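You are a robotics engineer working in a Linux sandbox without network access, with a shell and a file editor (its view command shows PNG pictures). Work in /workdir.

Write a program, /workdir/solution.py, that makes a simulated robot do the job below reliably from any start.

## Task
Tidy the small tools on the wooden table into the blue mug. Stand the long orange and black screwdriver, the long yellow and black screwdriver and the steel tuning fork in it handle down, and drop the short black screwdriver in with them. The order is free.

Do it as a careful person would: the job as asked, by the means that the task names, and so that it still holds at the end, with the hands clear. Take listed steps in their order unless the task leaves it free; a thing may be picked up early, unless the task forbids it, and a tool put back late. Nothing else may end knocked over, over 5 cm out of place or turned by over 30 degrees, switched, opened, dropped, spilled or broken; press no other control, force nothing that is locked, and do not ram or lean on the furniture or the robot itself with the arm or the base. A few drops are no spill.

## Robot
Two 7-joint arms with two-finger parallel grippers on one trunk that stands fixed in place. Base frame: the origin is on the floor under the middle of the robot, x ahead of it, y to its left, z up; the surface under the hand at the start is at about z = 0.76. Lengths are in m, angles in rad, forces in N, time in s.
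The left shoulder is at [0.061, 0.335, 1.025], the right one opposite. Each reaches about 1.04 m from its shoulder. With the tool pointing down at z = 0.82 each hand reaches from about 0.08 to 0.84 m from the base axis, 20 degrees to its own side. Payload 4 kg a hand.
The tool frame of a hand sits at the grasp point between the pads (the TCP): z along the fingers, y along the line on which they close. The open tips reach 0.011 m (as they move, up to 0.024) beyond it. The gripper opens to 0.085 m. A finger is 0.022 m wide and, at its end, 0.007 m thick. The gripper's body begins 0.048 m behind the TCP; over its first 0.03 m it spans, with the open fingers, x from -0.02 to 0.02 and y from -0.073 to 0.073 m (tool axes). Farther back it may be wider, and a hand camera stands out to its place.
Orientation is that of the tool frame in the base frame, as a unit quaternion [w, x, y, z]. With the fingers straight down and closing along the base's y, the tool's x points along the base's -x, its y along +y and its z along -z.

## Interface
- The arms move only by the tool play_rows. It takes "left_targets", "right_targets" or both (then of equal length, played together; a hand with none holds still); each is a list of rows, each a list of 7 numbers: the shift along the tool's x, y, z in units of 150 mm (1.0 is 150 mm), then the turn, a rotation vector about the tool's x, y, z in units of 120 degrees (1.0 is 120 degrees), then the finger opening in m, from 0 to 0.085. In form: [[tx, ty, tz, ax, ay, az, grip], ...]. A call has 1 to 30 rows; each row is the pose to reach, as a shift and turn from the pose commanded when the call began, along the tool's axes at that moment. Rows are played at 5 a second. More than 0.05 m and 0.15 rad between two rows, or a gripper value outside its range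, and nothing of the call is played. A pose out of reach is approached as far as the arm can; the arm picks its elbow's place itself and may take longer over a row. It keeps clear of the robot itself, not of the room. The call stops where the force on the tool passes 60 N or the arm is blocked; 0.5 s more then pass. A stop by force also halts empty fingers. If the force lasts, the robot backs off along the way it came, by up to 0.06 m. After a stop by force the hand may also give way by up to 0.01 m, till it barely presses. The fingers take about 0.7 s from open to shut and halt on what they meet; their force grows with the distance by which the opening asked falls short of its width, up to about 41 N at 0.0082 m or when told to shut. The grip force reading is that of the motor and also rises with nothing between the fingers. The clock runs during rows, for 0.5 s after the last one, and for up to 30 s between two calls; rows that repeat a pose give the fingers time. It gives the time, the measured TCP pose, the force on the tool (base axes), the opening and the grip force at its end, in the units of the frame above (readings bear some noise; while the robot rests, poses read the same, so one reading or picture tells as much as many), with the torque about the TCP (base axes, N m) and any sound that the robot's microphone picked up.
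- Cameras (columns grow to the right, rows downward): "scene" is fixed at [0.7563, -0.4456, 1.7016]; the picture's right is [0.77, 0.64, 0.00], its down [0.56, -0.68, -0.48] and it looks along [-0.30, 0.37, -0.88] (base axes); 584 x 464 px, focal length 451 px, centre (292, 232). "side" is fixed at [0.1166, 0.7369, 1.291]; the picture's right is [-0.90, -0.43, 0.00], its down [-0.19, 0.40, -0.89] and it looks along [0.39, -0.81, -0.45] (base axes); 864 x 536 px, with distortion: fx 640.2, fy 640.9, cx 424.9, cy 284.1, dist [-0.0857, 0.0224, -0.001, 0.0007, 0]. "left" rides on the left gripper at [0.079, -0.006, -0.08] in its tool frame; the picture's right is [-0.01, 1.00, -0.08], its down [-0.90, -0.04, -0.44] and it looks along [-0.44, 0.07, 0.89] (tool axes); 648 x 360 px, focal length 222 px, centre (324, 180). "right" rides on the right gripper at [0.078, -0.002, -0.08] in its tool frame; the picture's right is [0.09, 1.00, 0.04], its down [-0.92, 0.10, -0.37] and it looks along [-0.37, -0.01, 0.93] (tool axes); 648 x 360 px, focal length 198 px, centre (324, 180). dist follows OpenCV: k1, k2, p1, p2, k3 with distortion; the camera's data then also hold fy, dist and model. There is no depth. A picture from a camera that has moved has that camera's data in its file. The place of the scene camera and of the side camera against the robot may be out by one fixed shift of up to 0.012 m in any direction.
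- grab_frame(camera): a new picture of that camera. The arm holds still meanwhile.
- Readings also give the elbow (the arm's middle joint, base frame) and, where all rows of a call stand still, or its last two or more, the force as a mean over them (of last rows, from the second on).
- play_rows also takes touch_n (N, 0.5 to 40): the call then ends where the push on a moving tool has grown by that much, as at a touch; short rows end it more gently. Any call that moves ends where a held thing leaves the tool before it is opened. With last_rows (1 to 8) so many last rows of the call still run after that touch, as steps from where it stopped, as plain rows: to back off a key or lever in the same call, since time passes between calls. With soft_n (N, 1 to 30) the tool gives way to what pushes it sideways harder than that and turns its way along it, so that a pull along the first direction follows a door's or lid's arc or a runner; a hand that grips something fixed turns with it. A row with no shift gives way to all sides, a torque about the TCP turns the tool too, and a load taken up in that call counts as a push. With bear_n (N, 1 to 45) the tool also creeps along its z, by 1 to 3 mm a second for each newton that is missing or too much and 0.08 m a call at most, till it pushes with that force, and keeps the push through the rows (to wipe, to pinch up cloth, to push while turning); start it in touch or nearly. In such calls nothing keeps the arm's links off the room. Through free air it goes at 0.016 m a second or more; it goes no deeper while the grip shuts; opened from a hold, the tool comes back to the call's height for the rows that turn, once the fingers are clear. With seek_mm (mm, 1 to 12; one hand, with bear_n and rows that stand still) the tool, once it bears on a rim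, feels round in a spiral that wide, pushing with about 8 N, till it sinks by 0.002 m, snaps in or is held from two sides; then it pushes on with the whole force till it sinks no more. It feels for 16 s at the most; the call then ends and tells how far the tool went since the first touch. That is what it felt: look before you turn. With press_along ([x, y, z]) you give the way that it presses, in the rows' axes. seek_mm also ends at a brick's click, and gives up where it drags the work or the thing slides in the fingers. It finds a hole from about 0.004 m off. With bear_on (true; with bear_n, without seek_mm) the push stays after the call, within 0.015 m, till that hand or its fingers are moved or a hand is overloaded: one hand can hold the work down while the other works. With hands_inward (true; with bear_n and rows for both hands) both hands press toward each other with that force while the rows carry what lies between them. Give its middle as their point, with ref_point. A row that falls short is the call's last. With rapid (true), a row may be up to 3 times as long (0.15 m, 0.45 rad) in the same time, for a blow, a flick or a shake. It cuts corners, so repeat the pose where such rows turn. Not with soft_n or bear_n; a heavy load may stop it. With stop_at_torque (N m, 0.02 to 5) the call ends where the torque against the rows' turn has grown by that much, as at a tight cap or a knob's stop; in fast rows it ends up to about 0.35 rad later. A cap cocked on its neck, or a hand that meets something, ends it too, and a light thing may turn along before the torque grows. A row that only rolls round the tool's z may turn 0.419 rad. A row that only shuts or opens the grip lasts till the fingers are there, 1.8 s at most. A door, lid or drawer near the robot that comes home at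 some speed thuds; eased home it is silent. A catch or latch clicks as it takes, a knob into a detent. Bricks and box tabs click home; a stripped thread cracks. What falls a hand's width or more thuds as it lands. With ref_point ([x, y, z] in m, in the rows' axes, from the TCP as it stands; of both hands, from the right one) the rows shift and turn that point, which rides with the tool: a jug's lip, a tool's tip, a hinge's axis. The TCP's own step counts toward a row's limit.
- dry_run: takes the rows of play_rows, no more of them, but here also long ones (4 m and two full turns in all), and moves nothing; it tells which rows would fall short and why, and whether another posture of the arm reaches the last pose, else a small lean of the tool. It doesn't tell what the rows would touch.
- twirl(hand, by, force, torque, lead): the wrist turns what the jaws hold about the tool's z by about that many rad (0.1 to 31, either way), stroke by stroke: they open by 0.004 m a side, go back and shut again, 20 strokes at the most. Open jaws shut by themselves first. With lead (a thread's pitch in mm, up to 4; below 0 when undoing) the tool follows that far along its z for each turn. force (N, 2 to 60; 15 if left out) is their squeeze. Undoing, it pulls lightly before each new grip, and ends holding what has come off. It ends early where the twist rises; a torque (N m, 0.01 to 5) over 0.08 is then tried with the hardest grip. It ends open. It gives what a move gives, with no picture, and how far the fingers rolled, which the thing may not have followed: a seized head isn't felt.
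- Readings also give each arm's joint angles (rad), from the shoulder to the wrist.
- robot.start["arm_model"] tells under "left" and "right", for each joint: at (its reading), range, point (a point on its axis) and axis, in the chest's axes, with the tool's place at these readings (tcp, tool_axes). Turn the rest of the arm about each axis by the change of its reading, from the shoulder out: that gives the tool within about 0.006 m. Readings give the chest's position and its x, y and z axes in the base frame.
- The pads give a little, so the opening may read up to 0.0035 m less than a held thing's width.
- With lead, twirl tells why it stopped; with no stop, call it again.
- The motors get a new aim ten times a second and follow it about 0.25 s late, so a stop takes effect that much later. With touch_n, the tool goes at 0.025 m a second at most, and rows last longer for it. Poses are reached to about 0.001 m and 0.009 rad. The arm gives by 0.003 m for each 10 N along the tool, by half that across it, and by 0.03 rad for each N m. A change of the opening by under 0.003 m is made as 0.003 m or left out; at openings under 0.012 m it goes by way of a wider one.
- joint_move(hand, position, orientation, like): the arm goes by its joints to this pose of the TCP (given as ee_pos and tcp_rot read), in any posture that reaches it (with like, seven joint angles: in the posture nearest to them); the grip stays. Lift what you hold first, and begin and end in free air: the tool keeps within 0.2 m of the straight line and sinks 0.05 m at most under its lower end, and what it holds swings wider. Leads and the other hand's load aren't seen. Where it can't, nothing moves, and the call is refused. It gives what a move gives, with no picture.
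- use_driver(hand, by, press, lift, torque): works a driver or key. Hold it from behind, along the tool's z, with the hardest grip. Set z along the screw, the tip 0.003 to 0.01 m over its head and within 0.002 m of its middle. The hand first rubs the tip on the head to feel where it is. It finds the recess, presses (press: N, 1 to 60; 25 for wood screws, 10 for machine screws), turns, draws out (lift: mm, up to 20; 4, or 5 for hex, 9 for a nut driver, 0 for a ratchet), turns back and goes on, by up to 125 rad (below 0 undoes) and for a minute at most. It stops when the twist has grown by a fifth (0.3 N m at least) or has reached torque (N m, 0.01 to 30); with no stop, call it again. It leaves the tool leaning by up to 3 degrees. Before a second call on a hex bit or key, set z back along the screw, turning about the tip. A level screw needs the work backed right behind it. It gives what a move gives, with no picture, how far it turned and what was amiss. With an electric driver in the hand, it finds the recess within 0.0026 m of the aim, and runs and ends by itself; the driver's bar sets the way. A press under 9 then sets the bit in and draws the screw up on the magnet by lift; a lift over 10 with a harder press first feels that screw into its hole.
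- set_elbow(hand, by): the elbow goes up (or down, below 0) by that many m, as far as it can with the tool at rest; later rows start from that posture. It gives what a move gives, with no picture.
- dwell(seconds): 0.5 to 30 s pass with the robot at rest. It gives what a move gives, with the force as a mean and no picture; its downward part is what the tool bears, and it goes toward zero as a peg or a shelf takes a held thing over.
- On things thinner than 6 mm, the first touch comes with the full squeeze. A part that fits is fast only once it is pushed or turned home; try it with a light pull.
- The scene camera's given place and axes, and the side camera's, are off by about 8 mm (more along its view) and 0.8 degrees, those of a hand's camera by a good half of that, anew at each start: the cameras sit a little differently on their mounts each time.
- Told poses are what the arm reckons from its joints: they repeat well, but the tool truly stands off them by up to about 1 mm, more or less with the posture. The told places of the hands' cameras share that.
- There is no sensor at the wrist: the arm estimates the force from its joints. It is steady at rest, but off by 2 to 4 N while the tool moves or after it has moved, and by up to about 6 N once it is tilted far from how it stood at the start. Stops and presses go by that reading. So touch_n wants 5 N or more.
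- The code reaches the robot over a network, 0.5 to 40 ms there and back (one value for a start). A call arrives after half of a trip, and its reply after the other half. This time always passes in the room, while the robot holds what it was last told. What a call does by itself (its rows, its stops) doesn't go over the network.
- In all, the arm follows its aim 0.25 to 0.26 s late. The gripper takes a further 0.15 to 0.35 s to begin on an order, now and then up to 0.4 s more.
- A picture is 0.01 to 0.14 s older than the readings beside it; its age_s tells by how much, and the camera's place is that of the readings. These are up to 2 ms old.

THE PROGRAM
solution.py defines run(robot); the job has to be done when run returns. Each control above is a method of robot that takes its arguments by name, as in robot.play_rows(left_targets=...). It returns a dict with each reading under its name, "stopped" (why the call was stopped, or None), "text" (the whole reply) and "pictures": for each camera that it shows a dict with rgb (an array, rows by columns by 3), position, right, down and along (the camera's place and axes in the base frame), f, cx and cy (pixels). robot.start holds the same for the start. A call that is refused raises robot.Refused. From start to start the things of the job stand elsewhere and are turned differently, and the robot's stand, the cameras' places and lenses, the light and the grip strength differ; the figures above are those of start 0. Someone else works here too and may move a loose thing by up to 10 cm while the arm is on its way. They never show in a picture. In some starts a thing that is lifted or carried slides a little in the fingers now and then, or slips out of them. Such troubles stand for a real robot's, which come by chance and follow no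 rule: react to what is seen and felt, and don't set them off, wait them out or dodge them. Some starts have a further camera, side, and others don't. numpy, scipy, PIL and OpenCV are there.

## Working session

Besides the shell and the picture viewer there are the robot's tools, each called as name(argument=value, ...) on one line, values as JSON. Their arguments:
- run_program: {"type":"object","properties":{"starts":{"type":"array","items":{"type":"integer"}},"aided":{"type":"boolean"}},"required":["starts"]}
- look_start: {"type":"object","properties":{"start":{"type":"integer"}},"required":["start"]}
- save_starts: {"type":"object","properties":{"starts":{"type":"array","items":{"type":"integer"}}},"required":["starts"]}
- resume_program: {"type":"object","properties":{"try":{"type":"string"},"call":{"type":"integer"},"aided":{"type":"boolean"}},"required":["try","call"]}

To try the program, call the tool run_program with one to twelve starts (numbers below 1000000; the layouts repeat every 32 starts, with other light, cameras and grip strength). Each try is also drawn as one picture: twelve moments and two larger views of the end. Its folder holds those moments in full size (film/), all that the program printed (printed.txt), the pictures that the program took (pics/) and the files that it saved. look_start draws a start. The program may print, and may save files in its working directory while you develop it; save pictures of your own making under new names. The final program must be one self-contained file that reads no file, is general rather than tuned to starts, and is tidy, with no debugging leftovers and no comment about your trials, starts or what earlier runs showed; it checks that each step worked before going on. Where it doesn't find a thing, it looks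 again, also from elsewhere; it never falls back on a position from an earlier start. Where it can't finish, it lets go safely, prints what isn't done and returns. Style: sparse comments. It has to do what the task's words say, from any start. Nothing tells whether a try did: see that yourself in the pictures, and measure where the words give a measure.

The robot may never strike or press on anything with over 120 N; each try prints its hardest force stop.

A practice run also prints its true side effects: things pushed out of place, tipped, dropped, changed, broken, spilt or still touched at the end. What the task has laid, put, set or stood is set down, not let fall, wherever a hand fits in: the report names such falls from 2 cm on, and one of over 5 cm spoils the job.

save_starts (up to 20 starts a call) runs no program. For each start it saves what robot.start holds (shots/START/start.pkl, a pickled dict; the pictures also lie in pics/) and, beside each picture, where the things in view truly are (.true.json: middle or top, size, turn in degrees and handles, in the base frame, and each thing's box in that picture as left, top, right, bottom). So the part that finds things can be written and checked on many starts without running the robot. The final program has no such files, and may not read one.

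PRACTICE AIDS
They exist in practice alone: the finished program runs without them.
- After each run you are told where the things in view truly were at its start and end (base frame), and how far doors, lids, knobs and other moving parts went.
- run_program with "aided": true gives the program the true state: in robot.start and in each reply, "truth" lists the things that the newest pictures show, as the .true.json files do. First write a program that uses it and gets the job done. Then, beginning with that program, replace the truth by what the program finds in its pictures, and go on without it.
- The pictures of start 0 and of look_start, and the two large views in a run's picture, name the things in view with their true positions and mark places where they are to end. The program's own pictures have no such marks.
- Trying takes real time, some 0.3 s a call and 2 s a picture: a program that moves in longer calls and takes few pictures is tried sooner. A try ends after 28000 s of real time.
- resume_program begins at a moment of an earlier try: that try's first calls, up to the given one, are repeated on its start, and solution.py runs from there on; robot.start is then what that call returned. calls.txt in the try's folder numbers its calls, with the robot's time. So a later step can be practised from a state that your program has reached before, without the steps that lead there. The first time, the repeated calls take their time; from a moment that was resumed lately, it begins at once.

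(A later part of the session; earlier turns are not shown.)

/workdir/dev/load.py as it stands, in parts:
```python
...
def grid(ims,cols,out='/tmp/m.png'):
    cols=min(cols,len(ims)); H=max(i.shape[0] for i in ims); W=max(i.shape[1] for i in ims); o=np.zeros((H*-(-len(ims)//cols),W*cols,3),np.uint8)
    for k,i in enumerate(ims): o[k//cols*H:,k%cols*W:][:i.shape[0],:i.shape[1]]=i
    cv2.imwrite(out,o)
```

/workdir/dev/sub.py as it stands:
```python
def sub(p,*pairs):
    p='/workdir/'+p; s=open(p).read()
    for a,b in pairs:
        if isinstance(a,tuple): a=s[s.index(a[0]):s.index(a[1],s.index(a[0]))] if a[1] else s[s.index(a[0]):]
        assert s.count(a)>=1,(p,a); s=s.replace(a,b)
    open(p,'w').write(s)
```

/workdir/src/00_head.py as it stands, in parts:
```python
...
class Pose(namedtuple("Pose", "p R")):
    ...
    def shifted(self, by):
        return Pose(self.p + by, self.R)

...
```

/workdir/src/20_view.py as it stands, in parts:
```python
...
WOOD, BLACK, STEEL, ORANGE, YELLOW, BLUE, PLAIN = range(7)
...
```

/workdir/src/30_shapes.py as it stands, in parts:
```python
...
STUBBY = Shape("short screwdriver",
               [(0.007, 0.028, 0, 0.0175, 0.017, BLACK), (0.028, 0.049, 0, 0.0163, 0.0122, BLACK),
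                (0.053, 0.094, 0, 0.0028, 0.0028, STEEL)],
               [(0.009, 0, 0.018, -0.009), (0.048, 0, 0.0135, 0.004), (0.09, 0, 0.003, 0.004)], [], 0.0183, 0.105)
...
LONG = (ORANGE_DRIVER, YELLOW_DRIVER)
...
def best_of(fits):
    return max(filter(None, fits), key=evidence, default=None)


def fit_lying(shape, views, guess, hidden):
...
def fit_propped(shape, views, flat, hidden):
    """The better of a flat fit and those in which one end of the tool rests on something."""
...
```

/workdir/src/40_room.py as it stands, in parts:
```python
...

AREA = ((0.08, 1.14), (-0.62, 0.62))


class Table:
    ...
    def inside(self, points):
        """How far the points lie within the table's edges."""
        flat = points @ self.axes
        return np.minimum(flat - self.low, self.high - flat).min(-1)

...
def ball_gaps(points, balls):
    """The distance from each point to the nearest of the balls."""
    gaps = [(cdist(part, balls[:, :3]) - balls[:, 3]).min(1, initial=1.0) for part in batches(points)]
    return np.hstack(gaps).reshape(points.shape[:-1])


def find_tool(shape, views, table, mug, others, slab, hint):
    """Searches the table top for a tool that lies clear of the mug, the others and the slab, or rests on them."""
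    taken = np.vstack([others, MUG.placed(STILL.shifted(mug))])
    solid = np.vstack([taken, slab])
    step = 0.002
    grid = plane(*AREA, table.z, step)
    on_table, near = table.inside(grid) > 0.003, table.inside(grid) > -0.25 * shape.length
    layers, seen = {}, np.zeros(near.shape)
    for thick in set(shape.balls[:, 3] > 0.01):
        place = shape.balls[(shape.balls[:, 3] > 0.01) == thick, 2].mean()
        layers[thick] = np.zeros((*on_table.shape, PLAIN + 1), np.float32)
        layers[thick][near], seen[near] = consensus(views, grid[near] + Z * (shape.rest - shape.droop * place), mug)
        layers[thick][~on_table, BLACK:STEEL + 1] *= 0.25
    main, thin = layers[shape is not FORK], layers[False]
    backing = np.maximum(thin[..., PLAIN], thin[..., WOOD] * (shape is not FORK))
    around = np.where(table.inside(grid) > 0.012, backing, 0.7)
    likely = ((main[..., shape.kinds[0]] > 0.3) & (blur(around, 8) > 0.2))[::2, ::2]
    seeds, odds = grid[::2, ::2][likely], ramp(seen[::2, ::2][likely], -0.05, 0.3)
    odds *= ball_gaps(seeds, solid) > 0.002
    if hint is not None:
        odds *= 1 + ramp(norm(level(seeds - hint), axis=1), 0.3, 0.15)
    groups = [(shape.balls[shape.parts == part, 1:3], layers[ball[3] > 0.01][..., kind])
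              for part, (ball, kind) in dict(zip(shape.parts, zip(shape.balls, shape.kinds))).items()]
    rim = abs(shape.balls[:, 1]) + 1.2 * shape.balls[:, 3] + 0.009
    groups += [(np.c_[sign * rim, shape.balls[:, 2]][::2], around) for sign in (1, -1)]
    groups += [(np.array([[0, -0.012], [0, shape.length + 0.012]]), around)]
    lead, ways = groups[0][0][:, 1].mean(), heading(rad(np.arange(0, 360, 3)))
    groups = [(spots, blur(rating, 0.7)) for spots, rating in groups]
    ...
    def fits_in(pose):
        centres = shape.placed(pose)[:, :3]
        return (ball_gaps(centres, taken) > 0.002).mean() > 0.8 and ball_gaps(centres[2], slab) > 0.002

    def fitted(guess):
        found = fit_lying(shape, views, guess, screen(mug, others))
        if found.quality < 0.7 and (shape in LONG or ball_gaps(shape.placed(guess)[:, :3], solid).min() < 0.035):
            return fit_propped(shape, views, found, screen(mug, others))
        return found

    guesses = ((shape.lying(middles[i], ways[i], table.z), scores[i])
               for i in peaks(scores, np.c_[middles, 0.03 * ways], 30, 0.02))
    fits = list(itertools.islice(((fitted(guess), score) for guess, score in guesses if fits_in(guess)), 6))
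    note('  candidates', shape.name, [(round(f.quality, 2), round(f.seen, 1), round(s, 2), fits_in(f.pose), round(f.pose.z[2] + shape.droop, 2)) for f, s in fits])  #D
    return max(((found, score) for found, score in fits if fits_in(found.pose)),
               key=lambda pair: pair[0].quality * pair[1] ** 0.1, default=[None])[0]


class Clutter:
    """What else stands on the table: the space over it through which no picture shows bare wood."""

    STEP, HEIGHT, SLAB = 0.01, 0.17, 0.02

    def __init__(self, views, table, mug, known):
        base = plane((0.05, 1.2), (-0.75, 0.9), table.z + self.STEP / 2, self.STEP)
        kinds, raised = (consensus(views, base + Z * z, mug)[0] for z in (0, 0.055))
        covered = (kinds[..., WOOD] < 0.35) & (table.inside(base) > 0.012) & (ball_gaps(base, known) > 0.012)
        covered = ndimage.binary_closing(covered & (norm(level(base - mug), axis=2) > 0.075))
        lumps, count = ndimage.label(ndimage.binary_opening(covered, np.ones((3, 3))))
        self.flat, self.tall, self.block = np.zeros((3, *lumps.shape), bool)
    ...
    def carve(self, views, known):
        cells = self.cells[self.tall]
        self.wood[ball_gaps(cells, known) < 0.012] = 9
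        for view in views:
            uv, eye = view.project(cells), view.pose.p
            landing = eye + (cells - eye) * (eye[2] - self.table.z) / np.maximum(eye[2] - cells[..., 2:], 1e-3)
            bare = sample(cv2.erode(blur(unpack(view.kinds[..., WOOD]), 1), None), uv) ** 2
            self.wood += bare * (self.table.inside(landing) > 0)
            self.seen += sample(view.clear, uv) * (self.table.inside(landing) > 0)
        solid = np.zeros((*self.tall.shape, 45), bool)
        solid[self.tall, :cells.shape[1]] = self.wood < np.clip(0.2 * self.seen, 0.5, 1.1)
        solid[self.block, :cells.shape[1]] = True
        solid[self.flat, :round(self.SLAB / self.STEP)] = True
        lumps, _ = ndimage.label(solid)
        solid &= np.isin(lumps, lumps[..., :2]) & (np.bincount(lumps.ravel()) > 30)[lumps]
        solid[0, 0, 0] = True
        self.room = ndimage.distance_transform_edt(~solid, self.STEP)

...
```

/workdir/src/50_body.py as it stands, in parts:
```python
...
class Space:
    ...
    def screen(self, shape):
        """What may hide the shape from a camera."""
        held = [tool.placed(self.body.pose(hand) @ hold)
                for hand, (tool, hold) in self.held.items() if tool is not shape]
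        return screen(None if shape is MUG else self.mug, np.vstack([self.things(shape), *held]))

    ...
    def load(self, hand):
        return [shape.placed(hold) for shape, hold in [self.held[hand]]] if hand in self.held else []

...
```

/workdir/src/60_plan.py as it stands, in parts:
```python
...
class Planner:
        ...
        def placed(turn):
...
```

View /tmp/m.png

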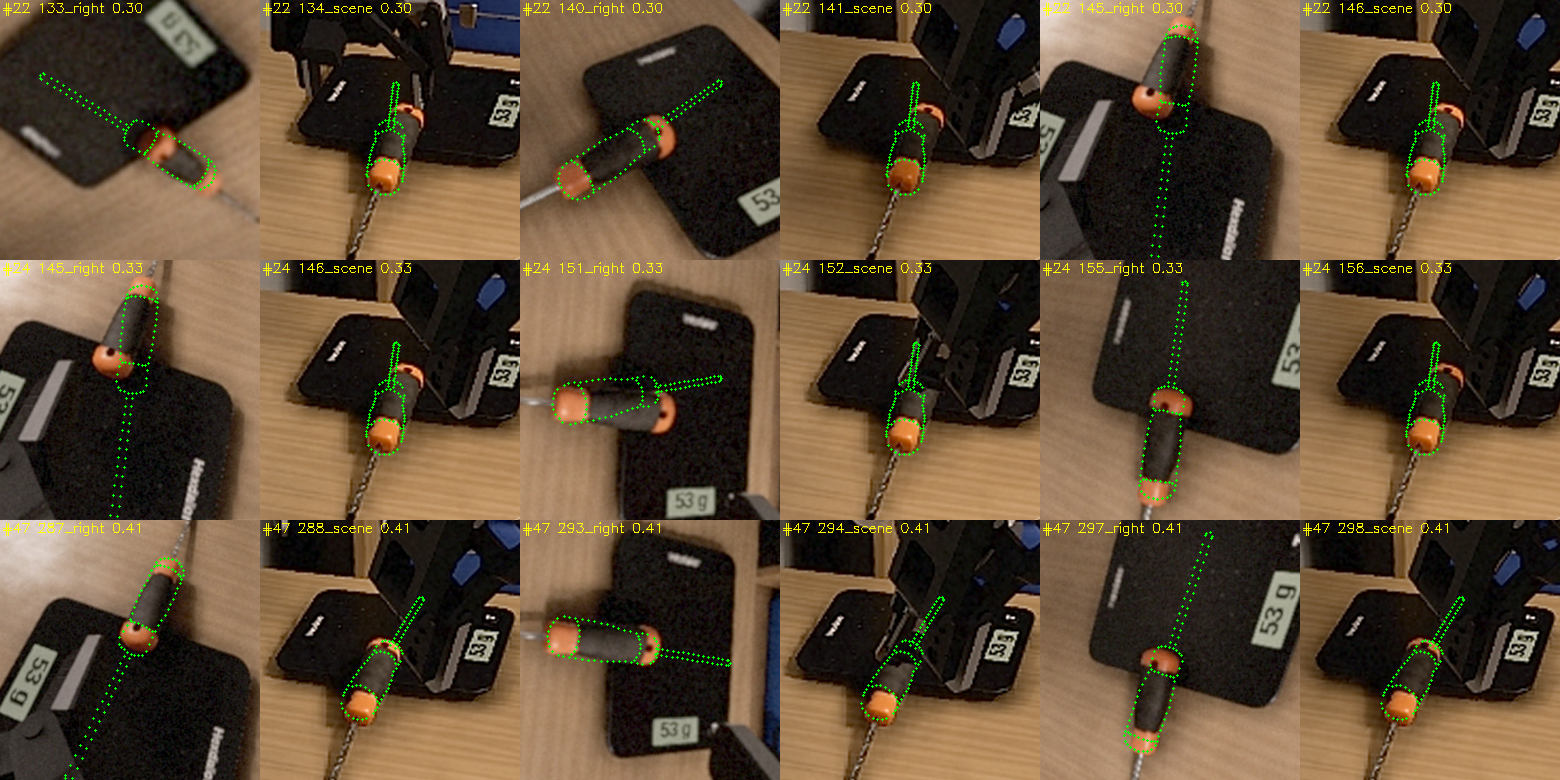

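```bash
cd /workdir; cat src/50_body.py
```

```text
# ---------------------------------------------------------------- moving


class Body:
    """The robot's readings and plain moves."""

    def __init__(self, robot):
        self.robot, self.state = robot, robot.start
        chest = Pose(np.array(self.state["chest position"]), rot(rotvec(np.array(self.state["chest axes"]).T)))
        self.arms = {hand: Arm(self.state["arm_model"][hand], chest) for hand in HANDS}
        self.gap = dict.fromkeys(HANDS, OPEN)
        self.offsets, self.woods = {}, {}

    def pose(self, hand):
        axes = Rotation.from_quat(np.roll(self.state[hand + "_tcp_rot"], -1)).as_matrix()
        return Pose(np.array(self.state[hand + "_ee_pos"], float), axes)

    def joints(self, hand):
        return np.array(self.state[hand + "_joint angles"], float)

    def width(self, hand):
        return float(np.clip(self.state[hand + "_width"], 0, OPEN))

    def balls(self, hand):
        shape = hand_balls(self.width(hand))
        centres, radii = self.arms[hand].balls(self.joints(hand)[None], shape)
        return np.c_[np.vstack([self.pose(hand)(shape[:, :3]), centres[0, -ARM_BALLS:]]), radii]

    def view(self, camera, picture=None):
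        picture = picture or self.robot.grab_frame(camera=camera)["pictures"][camera]
        view = View(camera, picture, np.vstack([self.balls(hand) for hand in HANDS]), self.offsets.get(camera, STILL))
        if self.woods:
            view.sort_colours(self.woods[camera])
        return view

    def tune_cameras(self, views):
        """Learns from the pictures how each camera sits and how it shows the wood."""
        self.offsets = calibrate(views)
        for camera in self.offsets:
            self.woods[camera] = np.median(np.vstack([v.wood_samples() for v in views if v.camera == camera]), 0)
        for view in views:
            view.correct(self.offsets[view.camera])
            view.sort_colours(self.woods[view.camera])

    def play(self, paths, **options):
        """Takes each hand through its poses; gives the reason if the robot stopped short."""
        for first in range(0, min(map(len, paths.values())), 30):
            rows = {}
            for hand, path in paths.items():
                steps = (self.pose(hand).inverse() @ pose for pose in path[first:first + 30])
                rows[hand + "_targets"] = [np.r_[p / 0.15, rotvec(R) / rad(120), self.gap[hand]].tolist()
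                                           for p, R in steps]
            self.state = self.robot.play_rows(**rows, **options)
            if self.state["stopped"]:
                return self.state["stopped"]
        return None

    def move(self, hand, *poses, step=0.02):
        legs = zip((self.pose(hand), *poses), poses)
        stopped = self.play({hand: [pose for a, b in legs for pose in a.steps_to(b, step, min(0.1, 5 * step))]})
        if stopped or norm(self.pose(hand).p - poses[-1].p) > 0.008:
            raise Setback(stopped or "the arm fell short")

    def feel(self, hand, pose, force=5, step=0.004):
        """Moves gently toward the pose; tells whether something was met on the way."""
        return bool(self.play({hand: self.pose(hand).steps_to(pose, step, 0.03)}, touch_n=force))

    def grip(self, hand, gap):
        self.gap[hand] = float(np.clip(gap, 0, OPEN))
        self.play({hand: [self.pose(hand)] * 2})

    def joint_move(self, hand, q):
        p, R = self.arms[hand].pose(q)
        try:
            self.state = self.robot.joint_move(hand=hand, position=p.tolist(), like=q.tolist(),
                                               orientation=np.roll(Rotation.from_matrix(R).as_quat(), 1).tolist())
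        except self.robot.Refused:
            start = self.joints(hand)
            way = np.linspace(start, q, 2 + int(abs(q - start).sum() / 0.1))[1:]
            self.move(hand, *map(self.arms[hand].pose, way), step=0.04)
        if self.state["stopped"]:
            raise Setback(self.state["stopped"])


LEVERS = np.array([0.8, 0.8, 0.55, 0.55, 0.3, 0.35, 0.15])
BRUSH = np.array([0, 0, 0, 0.003])
SLUMP = np.cos(rad(24))
PACE = np.array([1, 1, 1, 1, 0.6, 0.6, 0.35])


def effort(a, b):
    return norm((a - b) * PACE, axis=-1)


class Space:
    """Where everything is, and which ways the arms can take among it."""

    def __init__(self, body, table, mug, handle):
        self.body, self.table, self.mug, self.handle = body, table, mug, handle
        self.lying, self.standing, self.held, self.clutter = {}, {}, {}, None
        self.trunk = np.array([(-0.05, 0, z, 0.04) for z in np.arange(0.75, 1.8, 0.05)]
                              + [(*arm.shoulder[:2], z, 0.06) for arm in body.arms.values() for z in (0.8, 0.87, 0.94)])

    def things(self, skip=None):
        tools = [shape.placed(pose) for shape, pose in {**self.lying, **self.standing}.items() if shape is not skip]
        return np.vstack([handle_balls(self.mug, self.handle), *tools])

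    def slumped(self):
        """Whether the fork, alone in the mug, has slid down to lie across it."""
        return list(self.standing) == [FORK] and self.standing[FORK].z[2] < SLUMP

    def screen(self, shape):
        """What may hide the shape from a camera."""
        held = [tool.placed(self.body.pose(hand) @ hold)
                for hand, (tool, hold) in self.held.items() if tool is not shape]
        return screen(None if shape is MUG else self.mug, np.vstack([self.things(shape), *held]))

    def gaps(self, points, skip=None):
        """The distance from each point to the nearest thing other than the table top and the robot."""
        flat, off = points @ self.table.axes, points - self.mug
        out, over = norm(off[..., :2], axis=-1) - MUG_RADIUS, off[..., 2] - MUG_HEIGHT
        if self.slumped():
            out = np.maximum(out, MUG_BORE - MUG_RADIUS - out)
        return np.min([self.table.high[0] - flat[..., 0], flat[..., 1] - self.table.low[1] + 0.35,
                       np.where((out > 0) & (over > 0), np.hypot(out, over), np.maximum(out, over)),
                       ball_gaps(points, self.things(skip)), self.clutter.gaps(points)], 0)

    def hand_room(self, poses, shape, skip=None):
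        """The least room round the hand alone at these poses; its pads may touch the table."""
        centres = np.array([pose(shape[:, :3]) for pose in poses])
        above = centres[:, PAD_BALLS:, 2] - self.table.z - shape[PAD_BALLS:, 3]
        return min(above.min(), (self.gaps(centres, skip) - shape[:, 3]).min())

    def room(self, hand, q, shape, others, skip=None):
        """The least room round the whole arm in each posture; others: the balls of the other arm."""
        centres, radii = self.body.arms[hand].balls(q, shape)
        gaps = np.minimum(self.gaps(centres, skip), centres[..., 2] - self.table.z + 0.03 * (radii < 0.009))
        gaps = np.minimum(gaps, ball_gaps(centres, others) - 0.02) - radii
        gaps[:, -ARM_BALLS:] -= 0.02
        trunk = ball_gaps(centres[:, :-4], self.trunk) - radii[:-4] - 0.02
        own = norm(centres[:, :-ARM_BALLS, None] - centres[:, None, -6:], axis=3) - radii[:-ARM_BALLS, None] - 0.08
        return np.min([gaps.min(1), trunk.min(1), own.min((1, 2)), 0.3 + centres[..., 0].min(1)], 0)

    def chains(self, hand, poses, shape, others, skip=None):
        """Postures from which the hand can go straight through the poses: first and last postures, and a cost."""
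        arm, nothing = self.body.arms[hand], (np.empty((0, 7)), np.empty((0, 7)), np.empty(0))
        path = [poses[0]] + [pose for a, b in zip(poses, poses[1:]) for pose in a.steps_to(b, 0.02, 0.1)]
        if not all(map(arm.within_reach, poses)) or self.hand_room(path, shape, skip) < 0:
            return nothing
        first = q = arm.postures(path[0])
        cost = np.zeros(len(q))
        for pose in path[:-1:2] + path[-1:]:
            if not len(q):
                return nothing
            q, fine = arm.follow(q, pose)
            room = self.room(hand, q, shape, others, skip)
            cost = np.maximum(cost, arm.strain(q) + 2 * ramp(room, 0.015, 0) ** 2)
            first, q, cost = (a[fine & (room >= 0)] for a in (first, q, cost))
        return first, q, cost

    def load(self, hand):
        return [shape.placed(hold) for shape, hold in [self.held[hand]]] if hand in self.held else []

    def can_slide(self, hand, pose, gap=None, skip=None):
        """Whether the hand and its load can go straight to a pose nearby."""
        body, q = self.body, self.body.joints(hand)[None]
        shape = np.vstack([hand_balls(body.width(hand) if gap is None else gap), *self.load(hand)]) - BRUSH
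        for step in body.pose(hand).steps_to(pose, 0.01, 0.05):
            q = body.arms[hand].follow(q, step)[0]
            if min(body.arms[hand].slack(q).min(), self.hand_room([step], shape, skip)) < 0:
                return False
        return body.arms[hand].within_reach(pose)

    def low_routes(self, hand, goal):
        """Routes that keep the load low, first those from which it would fall most harmlessly."""
        arm, start, (shape, hold) = self.body.arms[hand], self.body.joints(hand), self.held[hand]
        ends = [arm.pose(q)(shape.middle(hold)) for q in (start, goal)]

        def arc(bulge, count):
            return np.linspace(*ends, count) + np.outer(np.sin(np.linspace(0, np.pi, count)), bulge)

        def risk(bulge):
            places = arc(bulge, 12)
            below = level(places) + Z * (self.table.z + 0.01)
            hazard = (ramp(self.gaps(below), 0.1, 0) + ramp(norm(below - self.mug, axis=1), 0.15, 0.05)
                      + (norm(self.table.inward(below, 0.25), axis=1) / 0.15) ** 2)
            return ((0.5 + hazard) * (places[:, 2] - self.table.z)).mean() + 0.15 * norm(bulge)

        count = 3 + int(abs((goal - start) * PACE).max() / 0.45)
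        sideways = np.linspace(-0.14, 0.14, 5)
        for bulge in sorted(itertools.product(sideways, sideways, (0.01, 0.06, 0.12)), key=risk):
            q = arm.steer(np.linspace(start, goal, count), shape.middle(hold), arc(bulge, count))
            if arm.slack(q[1:]).min() > 0.1:
                yield list(q)

    def route(self, hand, goal, detours):
        """Postures that lead to the goal clear of everything; a load stays low and over the table."""
        arm, start, others = self.body.arms[hand], self.body.joints(hand), self.body.balls(OTHER[hand])
        shape = np.vstack([hand_balls(self.body.width(hand)), *self.load(hand)])

        def room(q):
            p, R = arm.forward(q)[:2]
            spots = p[:, None] + shape[:, :3] @ R.transpose(0, 2, 1)
            least = np.minimum(self.room(hand, q, shape, others), (spots[..., 2] - shape[:, 3]).min(1) - self.table.z)
            if hand in self.held:
                load = p + R @ self.held[hand][0].middle(self.held[hand][1])
                least = np.min([least, 0.4 * self.table.inside(load), self.table.z + 0.36 - load[:, 2]], 0)
            return least, spots[:, ::6]

        at_ends, end_spots = room(np.array([start, goal]))

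        def free(q):
            least, spots = room(q)
            away = norm(spots[:, None] - end_spots, axis=3).max(2)
            return least > np.minimum(0.025, (at_ends - 0.002 + 0.12 * away).min(1))

        def joined(a, b):
            q = np.linspace(a, b, 3 + int(norm((b - a) * LEVERS) / 0.012))
            return free(q[2::5]).all() and free(q).all()

        def shortened(path):
            if len(path) < 3:
                return path
            last = next((k for k in range(len(path) - 1, 1, -1) if joined(path[0], path[k])), 1)
            return path[:1] + shortened(path[last:])

        for path in itertools.chain(self.low_routes(hand, goal) if hand in self.held else [], [[start, goal]]):
            if free(np.array(path)).all() and all(map(joined, path, path[1:])):
                if hand in self.held: note('  route', len(path), [((arm.pose(q)(self.held[hand][0].middle(self.held[hand][1])) - Z * self.table.z) * 100).round().astype(int).tolist() for q in path])  #D
                return path[1:]
        if not detours:
            return None
        note('  DETOUR', hand, hand in self.held)  #D
        trees = [[start]], [[goal]]
        for width in np.repeat([0.15, 0.3, 0.5, 0.8], 2):
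            vias = start + (goal - start) * RNG.uniform(size=(60, 1)) + width * RNG.normal(size=(60, 7)) / PACE
            vias = np.clip(vias, arm.low + 0.12, arm.high - 0.12)
            vias = vias[free(vias)]
            for via in vias[np.argsort(effort(start, vias) + effort(vias, goal))][:30]:
                nearest = [min(tree, key=lambda path: effort(path[-1], via)) for tree in trees]
                links = [joined(path[-1], via) for path in nearest]
                if all(links):
                    return shortened(nearest[0] + [via] + nearest[1][::-1])[1:]
                if any(links):
                    trees[links.index(True)].append(nearest[links.index(True)] + [via])
        return None

    def travel(self, hand, goals, costs):
        """Takes the arm to the handiest of the goal postures."""
        body = self.body
        for _ in range(3):
            order = np.argsort(costs + 0.5 * effort(body.joints(hand), goals))[:7:3]
            routes = (self.route(hand, goal, detours) for detours in (False, True) for goal in goals[order])
            path = next(filter(None, routes), None)
            if path is None:
                break
            steps = [q for a, b in zip([body.joints(hand), *path], path)
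                     for q in np.linspace(a, b, 2 + int(abs((b - a) * PACE).max() / 0.55))[1:]]
            for q in steps:
                body.joint_move(hand, q)
                if effort(body.joints(hand), q) > 0.15:
                    break
            if q is steps[-1]:
                return
        raise Setback("no clear way for the arm")
```

```bash
cd /workdir; cat src/60_plan.py
```

```text
# ---------------------------------------------------------------- choosing grasps and places

Grasp = namedtuple("Grasp", "hold gap width cost pull", defaults=[0])
Option = namedtuple("Option", "cost hand grasp postures costs")
NO_WAY = 50


def make_grasp(shape, place, tilt, roll, up):
    """A pinch across the lying tool; the hand leans by tilt, and has its camera, toward the end that up names."""
    nearest = shape.balls[abs(shape.balls[:, 2] - place).argmin()]
    width = 2 * (abs(nearest[1]) + nearest[3])
    gap = width + (0.018 if abs(roll) < 15 else 0.008)
    R = turns(Z, rad(roll)) @ frame(-np.cos(rad(tilt)) * X - np.sin(rad(tilt)) * up * Z, up * Z)
    bite, lying = 0.007, shape.lying(0 * X, X, 0)
    hand = Pose(place * Z - R[:, 2] * (fingertip(width) - bite), R)
    corners = [(x, s * (g / 2 + 0.007), fingertip(g)) for g in (gap, width) for x in (-0.011, 0.011) for s in (1, -1)]
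    back = max(0, 0.0004 - (lying @ hand)(np.array(corners))[:, 2].min()) / -(lying @ hand).z[2]
    if shape is not FORK and bite - back < 0.0018:
        return None
    cost = (tilt / 35) ** 2 + (roll / 20) ** 2 + (back / 0.005) ** 2 + 2 * (width < 0.01 and shape not in LONG)
    return Grasp(hand.shifted(-back * R[:, 2]).inverse(), gap, width, cost)


def grasps(shape, *choices):
    made = (make_grasp(shape, *choice) for choice in itertools.product(*choices))
    return sorted(filter(None, made), key=lambda grasp: grasp.cost)


def standing_grasps(shape):
    """Grasps that leave the end free that goes into the mug."""
    if shape is FORK:
        return grasps(shape, [0.11], (0, 10), [0], [1])
    if shape is STUBBY:
        return grasps(shape, [0.017], (6, 16, 26, 36), (0, -12, 12), [-1])
    return grasps(shape, [0.126], (0, 10, 20, 28), (0, -10, 10), [1])


def upper_grasps(shape, slumped):
    """Grasps on a tool that stands in the mug; a slumped one has to be taken below the rim."""
    place, width = (0.076 if slumped else 0.115 if shape is FORK else 0.16), standing_grasps(shape)[0].width
    axes = (frame(-np.cos(tilt) * X - np.sin(tilt) * Z, Z) for tilt in rad([30, 38, 46] if slumped else [0, 15, 30]))
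    gap = width + (0.009 if slumped else 0.014)
    return [Grasp(Pose(place * Z - 0.016 * R[:, 2], R).inverse(), gap, width, 0) for R in axes]


def moving_grasps(shape):
    if shape is FORK:
        return grasps(shape, (0.06, 0.085, 0.11, 0.015), (0, -10, 10, -22, 22, -35, 35), [0], (1, -1))
    places = (0.02, 0.07) if shape is STUBBY else (0.045, 0.09, 0.122)
    return grasps(shape, places, range(-45, 46, 15), (0, -10, 10, -18, 18, -23, 23, -27, 27), (1, -1))


def rakes():
    """Both fingertips on the table beside the fork, with the hand leaning over it, to draw it that way."""
    for lean, side, camera, pull in itertools.product(rad([15, 25, 35, 45]), (1, -1), (1, -1), (0.1, 0.05)):
        R = frame(side * np.sin(lean) * Y - np.cos(lean) * X, camera * Y)
        corner = R @ [-0.011 * side * camera, 0, fingertip(0.03)]
        hand = Pose([0.0005 - FORK.rest, 0.024 * side, 0.07] - corner, R)
        yield Grasp(hand.inverse(), 0.03, 0.03, 2 + lean - 10 * pull, pull)


def squared(hold):
    """The same hold with the tool's x toward the hand, as the pads leave it."""
    return Pose(hold.p, frame(hold.z, -Z))


def pick_path(at):
    """The hand's way down to a pose at the table and up again."""
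    near = at.shifted(0.012 * Z - 0.022 * at.z)
    return [at.shifted(0.045 * Z - 0.055 * at.z), near, at]


def aim_camera(mount, eye, target, right):
    return Pose(eye, frame(target - eye, right)) @ mount.inverse()


class Planner:
    def __init__(self, space):
        self.space, self.body = space, space.body
        self.rest, self.resting = {}, {}
        for hand, arm in self.body.arms.items():
            inward = heading(-0.8 * SIDE[hand])
            q = arm.postures(Pose(arm.shoulder + [0.24, 0.04 * SIDE[hand], 0.13], frame(0.35 * inward - Z, -inward)))
            self.rest[hand] = q[arm.forward(q)[2][:, 3, 2] > arm.forward(q)[2][:, 3, 2].max() - 0.015]
            centres, radii = arm.balls(self.rest[hand], hand_balls(OPEN))
            self.resting[hand] = np.c_[centres.mean(0), radii + 0.01]

    def leeway(self, shape, seat):
        """The room that each tool in the mug leaves for this one to come down to the seat."""
        balls, room = shape.placed(seat), {}
        for tool, pose in self.space.standing.items():
            if tool is not shape:
                other = tool.placed(pose)[tool.balls[:, 2] > 0.06 * (tool is FORK)]
                gaps = cdist(balls[:, :2], other[:, :2]) - balls[:, 3:] - other[:, 3]
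                room[tool] = gaps[balls[:, 2:3] < other[:, 2] + 0.04].min(initial=1.0)
        return room

    def seat(self, shape, way):
        """Where a tool is let go in the mug when the hands come along way: its own side, or the next with room."""
        floor = self.space.mug + Z * MUG_FLOOR

        def placed(turn):
            if shape is FORK:
                out = turns(Z, turn + rad(5)) @ way
                return Pose(floor + 0.017 * out, frame(Z + 0.14 * out, -way))
            if shape is STUBBY:
                return Pose(floor - 0.018 * turns(Z, turn) @ way + Z * 0.138, frame(-Z, -way))
            out = turns(Z, turn + rad(70)) @ way
            return Pose(floor + 0.015 * out, frame(Z + 0.04 * out, -way))

        def rating(turn):
            return min([0, *self.leeway(shape, placed(turn)).values()]) - 0.0006 * abs(turn)

        reach = 60 if shape is STUBBY else 180
        return placed(max(rad(np.arange(-reach, reach + 1, 4)), key=rating))

    def leaning(self, pose, way):
        """A standing screwdriver with its top leant away from the hands, which opens a gap for the short one."""
        butt, across = pose(0.016 * Z), np.cross(Z, way)
        side = np.sign((butt - self.space.mug) @ across) * across
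        collar = self.space.mug + Z * MUG_HEIGHT + 0.011 * way + 0.0165 * side
        return pose.turned(np.cross(pose.z, unit(collar - butt)), butt)

    def settled(self, shape, pose, way):
        """How a tool that has come down at the pose is best left for those that follow."""
        if shape not in LONG:
            return pose
        if any(tool in self.space.standing for tool in LONG if tool is not shape):
            return self.leaning(pose, way)
        return pose.shifted(0.004 * unit(level(pose.p - self.space.mug)))

    def mug_path(self, shape, hold, seat):
        """The hand's way from beside the mug, over its rim and down to the seat."""
        at = seat @ squared(hold).inverse()
        over = at.shifted(Z * (self.space.mug[2] + MUG_HEIGHT + 0.04 - shape.placed(seat)[:, 2].min()))
        return [over.shifted(0.08 * unit(level(seat.R[:, 0]))), over, at]

    def picks(self, shape, pose, hand, grasp, brush=0):
        path = pick_path(pose @ grasp.hold.inverse())
        return self.space.chains(hand, path, hand_balls(grasp.gap) - brush, self.resting[OTHER[hand]], shape)

    def puts(self, shape, seat, hand, grasp, brush=0):
        path = self.mug_path(shape, grasp.hold, seat)
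        path.append(path[-1].shifted(-0.08 * path[-1].z))
        return self.space.chains(hand, path, hand_balls(grasp.width) - brush, self.resting[OTHER[hand]], shape)

    def put_cost(self, shape, seat):
        """The least cost of bringing the tool to the seat in a plain grasp."""
        plain = [grasp for grasp in standing_grasps(shape) if abs(grasp.hold.R[1, 0]) < 0.01]
        return min(grasp.cost + self.puts(shape, seat, hand, grasp)[2].min(initial=NO_WAY)
                   for hand in HANDS for grasp in plain)

    def options(self, shape, pose, seats):
        """For each seat, the ways to take the tool from the pose and stand it there without changing the grip."""
        found = [[] for _ in seats]
        for hand, grasp in itertools.product(HANDS, standing_grasps(shape)):
            postures, _, costs = self.picks(shape, pose, hand, grasp)
            for options, seat in zip(found, seats if len(postures) else []):
                later, _, later_costs = self.puts(shape, seat, hand, grasp)
                if len(later):
                    total = grasp.cost + costs + (later_costs + 0.5 * effort(postures[:, None], later)).min(1)
                    options.append(Option(total.min(), hand, grasp, postures, total))
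        return [sorted(options, key=lambda option: option.cost) for options in found]

    def choose_way(self):
        """The side from which the hands can best bring all the tools to the mug."""
        ways = heading(rad(np.arange(-90, 91, 15)))
        total = np.zeros(len(ways))
        for shape, pose in self.space.lying.items():
            seats = [self.seat(shape, way) for way in ways]
            for k, options in enumerate(self.options(shape, pose, seats)):
                total[k] += min([4 + self.put_cost(shape, seats[k])] + [option.cost for option in options])
        note('ways', total)  #D
        return ways[total.argmin()]

    def regrips(self, shape, goal, way):
        """Ways to take hold of a tool in the mug and bring it to the goal."""
        pose, choices, found = self.space.standing[shape], upper_grasps(shape, self.space.slumped()), []
        way = unit(level(pose.z)) if self.space.slumped() else way
        for hand, turn, grasp in itertools.product(HANDS, rad(range(-90, 91, 30)), choices):
            start, end = (Pose(at.p, frame(at.z, -turns(Z, angle) @ way)) @ grasp.hold.inverse()
                          for at, angle in ((pose, turn), (goal, turn * (shape is not FORK))))
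            path = [start.shifted(-0.07 * start.z), start, end, end.shifted(-0.08 * end.z)]
            q, _, costs = self.space.chains(hand, path, hand_balls(grasp.gap) - BRUSH, self.resting[OTHER[hand]], shape)
            if len(q):
                costs = costs + 0.3 * abs(turn) + 3 * (shape is FORK) * (start.z @ pose.R[:, 1]) ** 2
                found.append(Option(costs.min(), hand, grasp, q, costs))
        return sorted(found, key=lambda option: option.cost)

    def takes(self, shape, brush=0):
        """Ways to take the tool only to lay it down elsewhere."""
        pose, found = self.space.lying[shape], []
        for hand in HANDS:
            tried = ((grasp, *self.picks(shape, pose, hand, grasp, brush)) for grasp in moving_grasps(shape))
            able = (Option(g.cost + costs.min(), hand, g, q, costs) for g, q, _, costs in tried if len(q))
            found += itertools.islice(able, 16)
        return sorted(found + (self.pulls() if shape is FORK else []), key=lambda option: option.cost)

    def pulls(self):
        """Ways to draw the fork nearer; it is too flat for the pinch of a hand that leans across it."""
        space, pose, found = self.space, self.space.lying[FORK], []
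        for hand, rake in itertools.product(HANDS, rakes()):
            at = pose @ rake.hold.inverse()
            pull = -rake.pull * unit(level(at.z))
            swept = pose(FORK.balls[:, :3]) + np.linspace(0.3 * pull, pull, 5)[:, None] + 0.01 * Z
            if unit(pull) @ X < -0.6 and min(space.gaps(swept, FORK).min(), space.table.inside(swept).min()) > 0.015:
                path = pick_path(at) + pick_path(at.shifted(pull))[::-1]
                q, _, costs = space.chains(hand, path, hand_balls(rake.gap), self.resting[OTHER[hand]], FORK)
                found += [Option(rake.cost + costs.min(), hand, rake, q, costs)] if len(q) else []
        return found

    def landings(self, shape, hand, grasp, seat):
        """Free places on the table for the held tool, first those from which it can best go to the seat."""
        space, table, pose = self.space, self.space.table, self.body.pose(hand) @ grasp.hold
        places = [shape.lying(middle, way, table.z) for way in heading(rad(np.arange(0, 360, 30)))
                  for middle in plane((0.3, 0.8), (-0.3, 0.3), 0, 0.04).reshape(-1, 3)]
        points = np.array([place(shape.balls[::3, :3]) for place in places])
        room = np.minimum(space.gaps(points + 0.01 * Z, shape), table.inside(points) - 0.03).min(1)
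        change = [norm(shape.middle(place) - shape.middle(pose)) + 0.05 * norm(place.z - pose.z) for place in places]
        rating = ramp(room, 0.09, 0.03) + 2 * np.array(change)
        found = []
        for k in [k for k in np.argsort(rating) if room[k] > 0.025][:200]:
            postures, _, costs = self.picks(shape, places[k], hand, grasp)
            if len(postures):
                onward = min([option.cost for option in self.options(shape, places[k], [seat])[0]], default=NO_WAY)
                total = rating[k] + (costs + 0.5 * effort(self.body.joints(hand), postures)).min() + onward
                found.append((total, places[k], postures, costs))
            if sum(entry[0] < NO_WAY for entry in found) >= 10 or len(found) >= 40:
                break
        return [entry[1:] for entry in sorted(found, key=lambda entry: entry[0])]

    def lookouts(self, hand, mount, target, others, cost_of):
        """Postures from which the hand's camera sees the target, and their costs."""
        places = [(cost_of(way, rise, distance), target + distance * (np.cos(rise) * way + np.sin(rise) * Z))
                  for way in heading(rad(np.arange(0, 360, 15))) for rise in rad([22, 36, 50, 65])
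                  for distance in (0.24, 0.3, 0.38)]
        postures, costs = [np.empty((0, 7))], [np.empty(0)]
        for cost, eye in sorted(places, key=lambda place: place[0]):
            if ball_gaps(np.linspace(eye, target + 0.1 * unit(eye - target), 8), others).min() < 0.025:
                continue
            for roll in rad([0, 90, -90]):
                right = rot(roll * unit(target - eye)) @ np.cross(target - eye, Z)
                q, _, strain = self.space.chains(hand, [aim_camera(mount, eye, target, right)],
                                                 hand_balls(OPEN) + [0, 0, 0, 0.012], others)
                postures.append(q)
                costs.append(cost + strain + 0.2 * abs(roll))
            if sum(len(q) > 0 for q in postures) >= 10:
                break
        return np.vstack(postures), np.hstack(costs)
```

```bash
cd /workdir; cp -r src /tmp/src_before; cat > /tmp/e.py <<'EOF'
exec(open('/workdir/dev/sub.py').read())
sub('src/40_room.py',
('''    solid = np.vstack([taken, slab])
''','''    # The slab is as black as the short screwdriver, and could be taken for it.
    alike = slab if shape is STUBBY else slab[:0]
'''),
('''    around = np.where(table.inside(grid) > 0.012, backing, 0.7)
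''','''    around = np.where(table.inside(grid) > 0.012, backing, 0.7)
    if shape is not STUBBY:
        dark = thin[..., BLACK] > 0.5
        around[dark] = np.maximum(around[dark], 0.7 * (ball_gaps(grid[dark], slab) < 0.01))
'''),
('ball_gaps(seeds, solid) > 0.002','ball_gaps(seeds, np.vstack([taken, alike])) > 0.002'),
('ball_gaps(centres[2], slab) > 0.002','ball_gaps(centres[2], alike) > 0.002'),
(('''        found = fit_lying(shape, views, guess, screen(mug, others))''','''    guesses = ((shape.lying'''),
'''        centres, hidden = shape.placed(guess)[:, :3], screen(mug, others)
        heights = [0, SLAB_HEIGHT] if (ball_gaps(centres, slab) < 0.01).mean() > 0.3 else [0]
        found = best_of(fit_lying(shape, views, guess.shifted(Z * height), hidden) for height in heights)
        if found.quality < 0.7 and (shape in LONG or ball_gaps(centres, np.vstack([taken, slab])).min() < 0.035):
            return fit_propped(shape, views, found, hidden)
        return found

'''),
('AREA = ((0.08, 1.14), (-0.62, 0.62))\n','AREA = ((0.08, 1.14), (-0.62, 0.62))\nSLAB_HEIGHT = 0.019\n'),
('STEP, HEIGHT, SLAB = 0.01, 0.17, 0.02','STEP, HEIGHT = 0.01, 0.17'),
('round(self.SLAB / self.STEP)','round(SLAB_HEIGHT / self.STEP)'),
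)
EOF
python3 /tmp/e.py; sed -n 1,40p src/00_head.py; python3 - <<'EOF'
import json,glob
hs=[]
for f in sorted(glob.glob('/workdir/shots/*/pics/*scene*.true.json'))[:40]:
    d=json.load(open(f))
    L=d if isinstance(d,list) else d.get('things',d)
    for t in (L if isinstance(L,list) else L.values()):
        if isinstance(t,dict) and 'scale' in str(t.get('name','')): hs.append(t['size'])
print(hs)
EOF
```

```text
"""Stands two long screwdrivers and a tuning fork in the blue mug and adds the short screwdriver."""
import itertools
from collections import Counter, namedtuple
from contextlib import suppress

import cv2
import numpy as np
from scipy import ndimage
from scipy.spatial.distance import cdist
from scipy.spatial.transform import Rotation

HANDS = ("left", "right")
OTHER = {"left": "right", "right": "left"}
SIDE = {"left": 1, "right": -1}
X, Y, Z = np.eye(3)
OPEN = 0.085
RNG = np.random.default_rng(0)
norm = np.linalg.norm
rad = np.radians


class Setback(Exception):
    """A step did not work."""


def unit(v):
    return v / (norm(v, axis=-1, keepdims=True) + 1e-12)


def dot(a, b):
    return (a * b).sum(-1)


def wrap(angle):
    return (angle + np.pi) % (2 * np.pi) - np.pi


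def heading(angle):
    return np.stack([np.cos(angle), np.sin(angle), np.zeros_like(angle)], -1)
Traceback (most recent call last):
  File "<stdin>", line 7, in <module>
KeyError: 'size'
```

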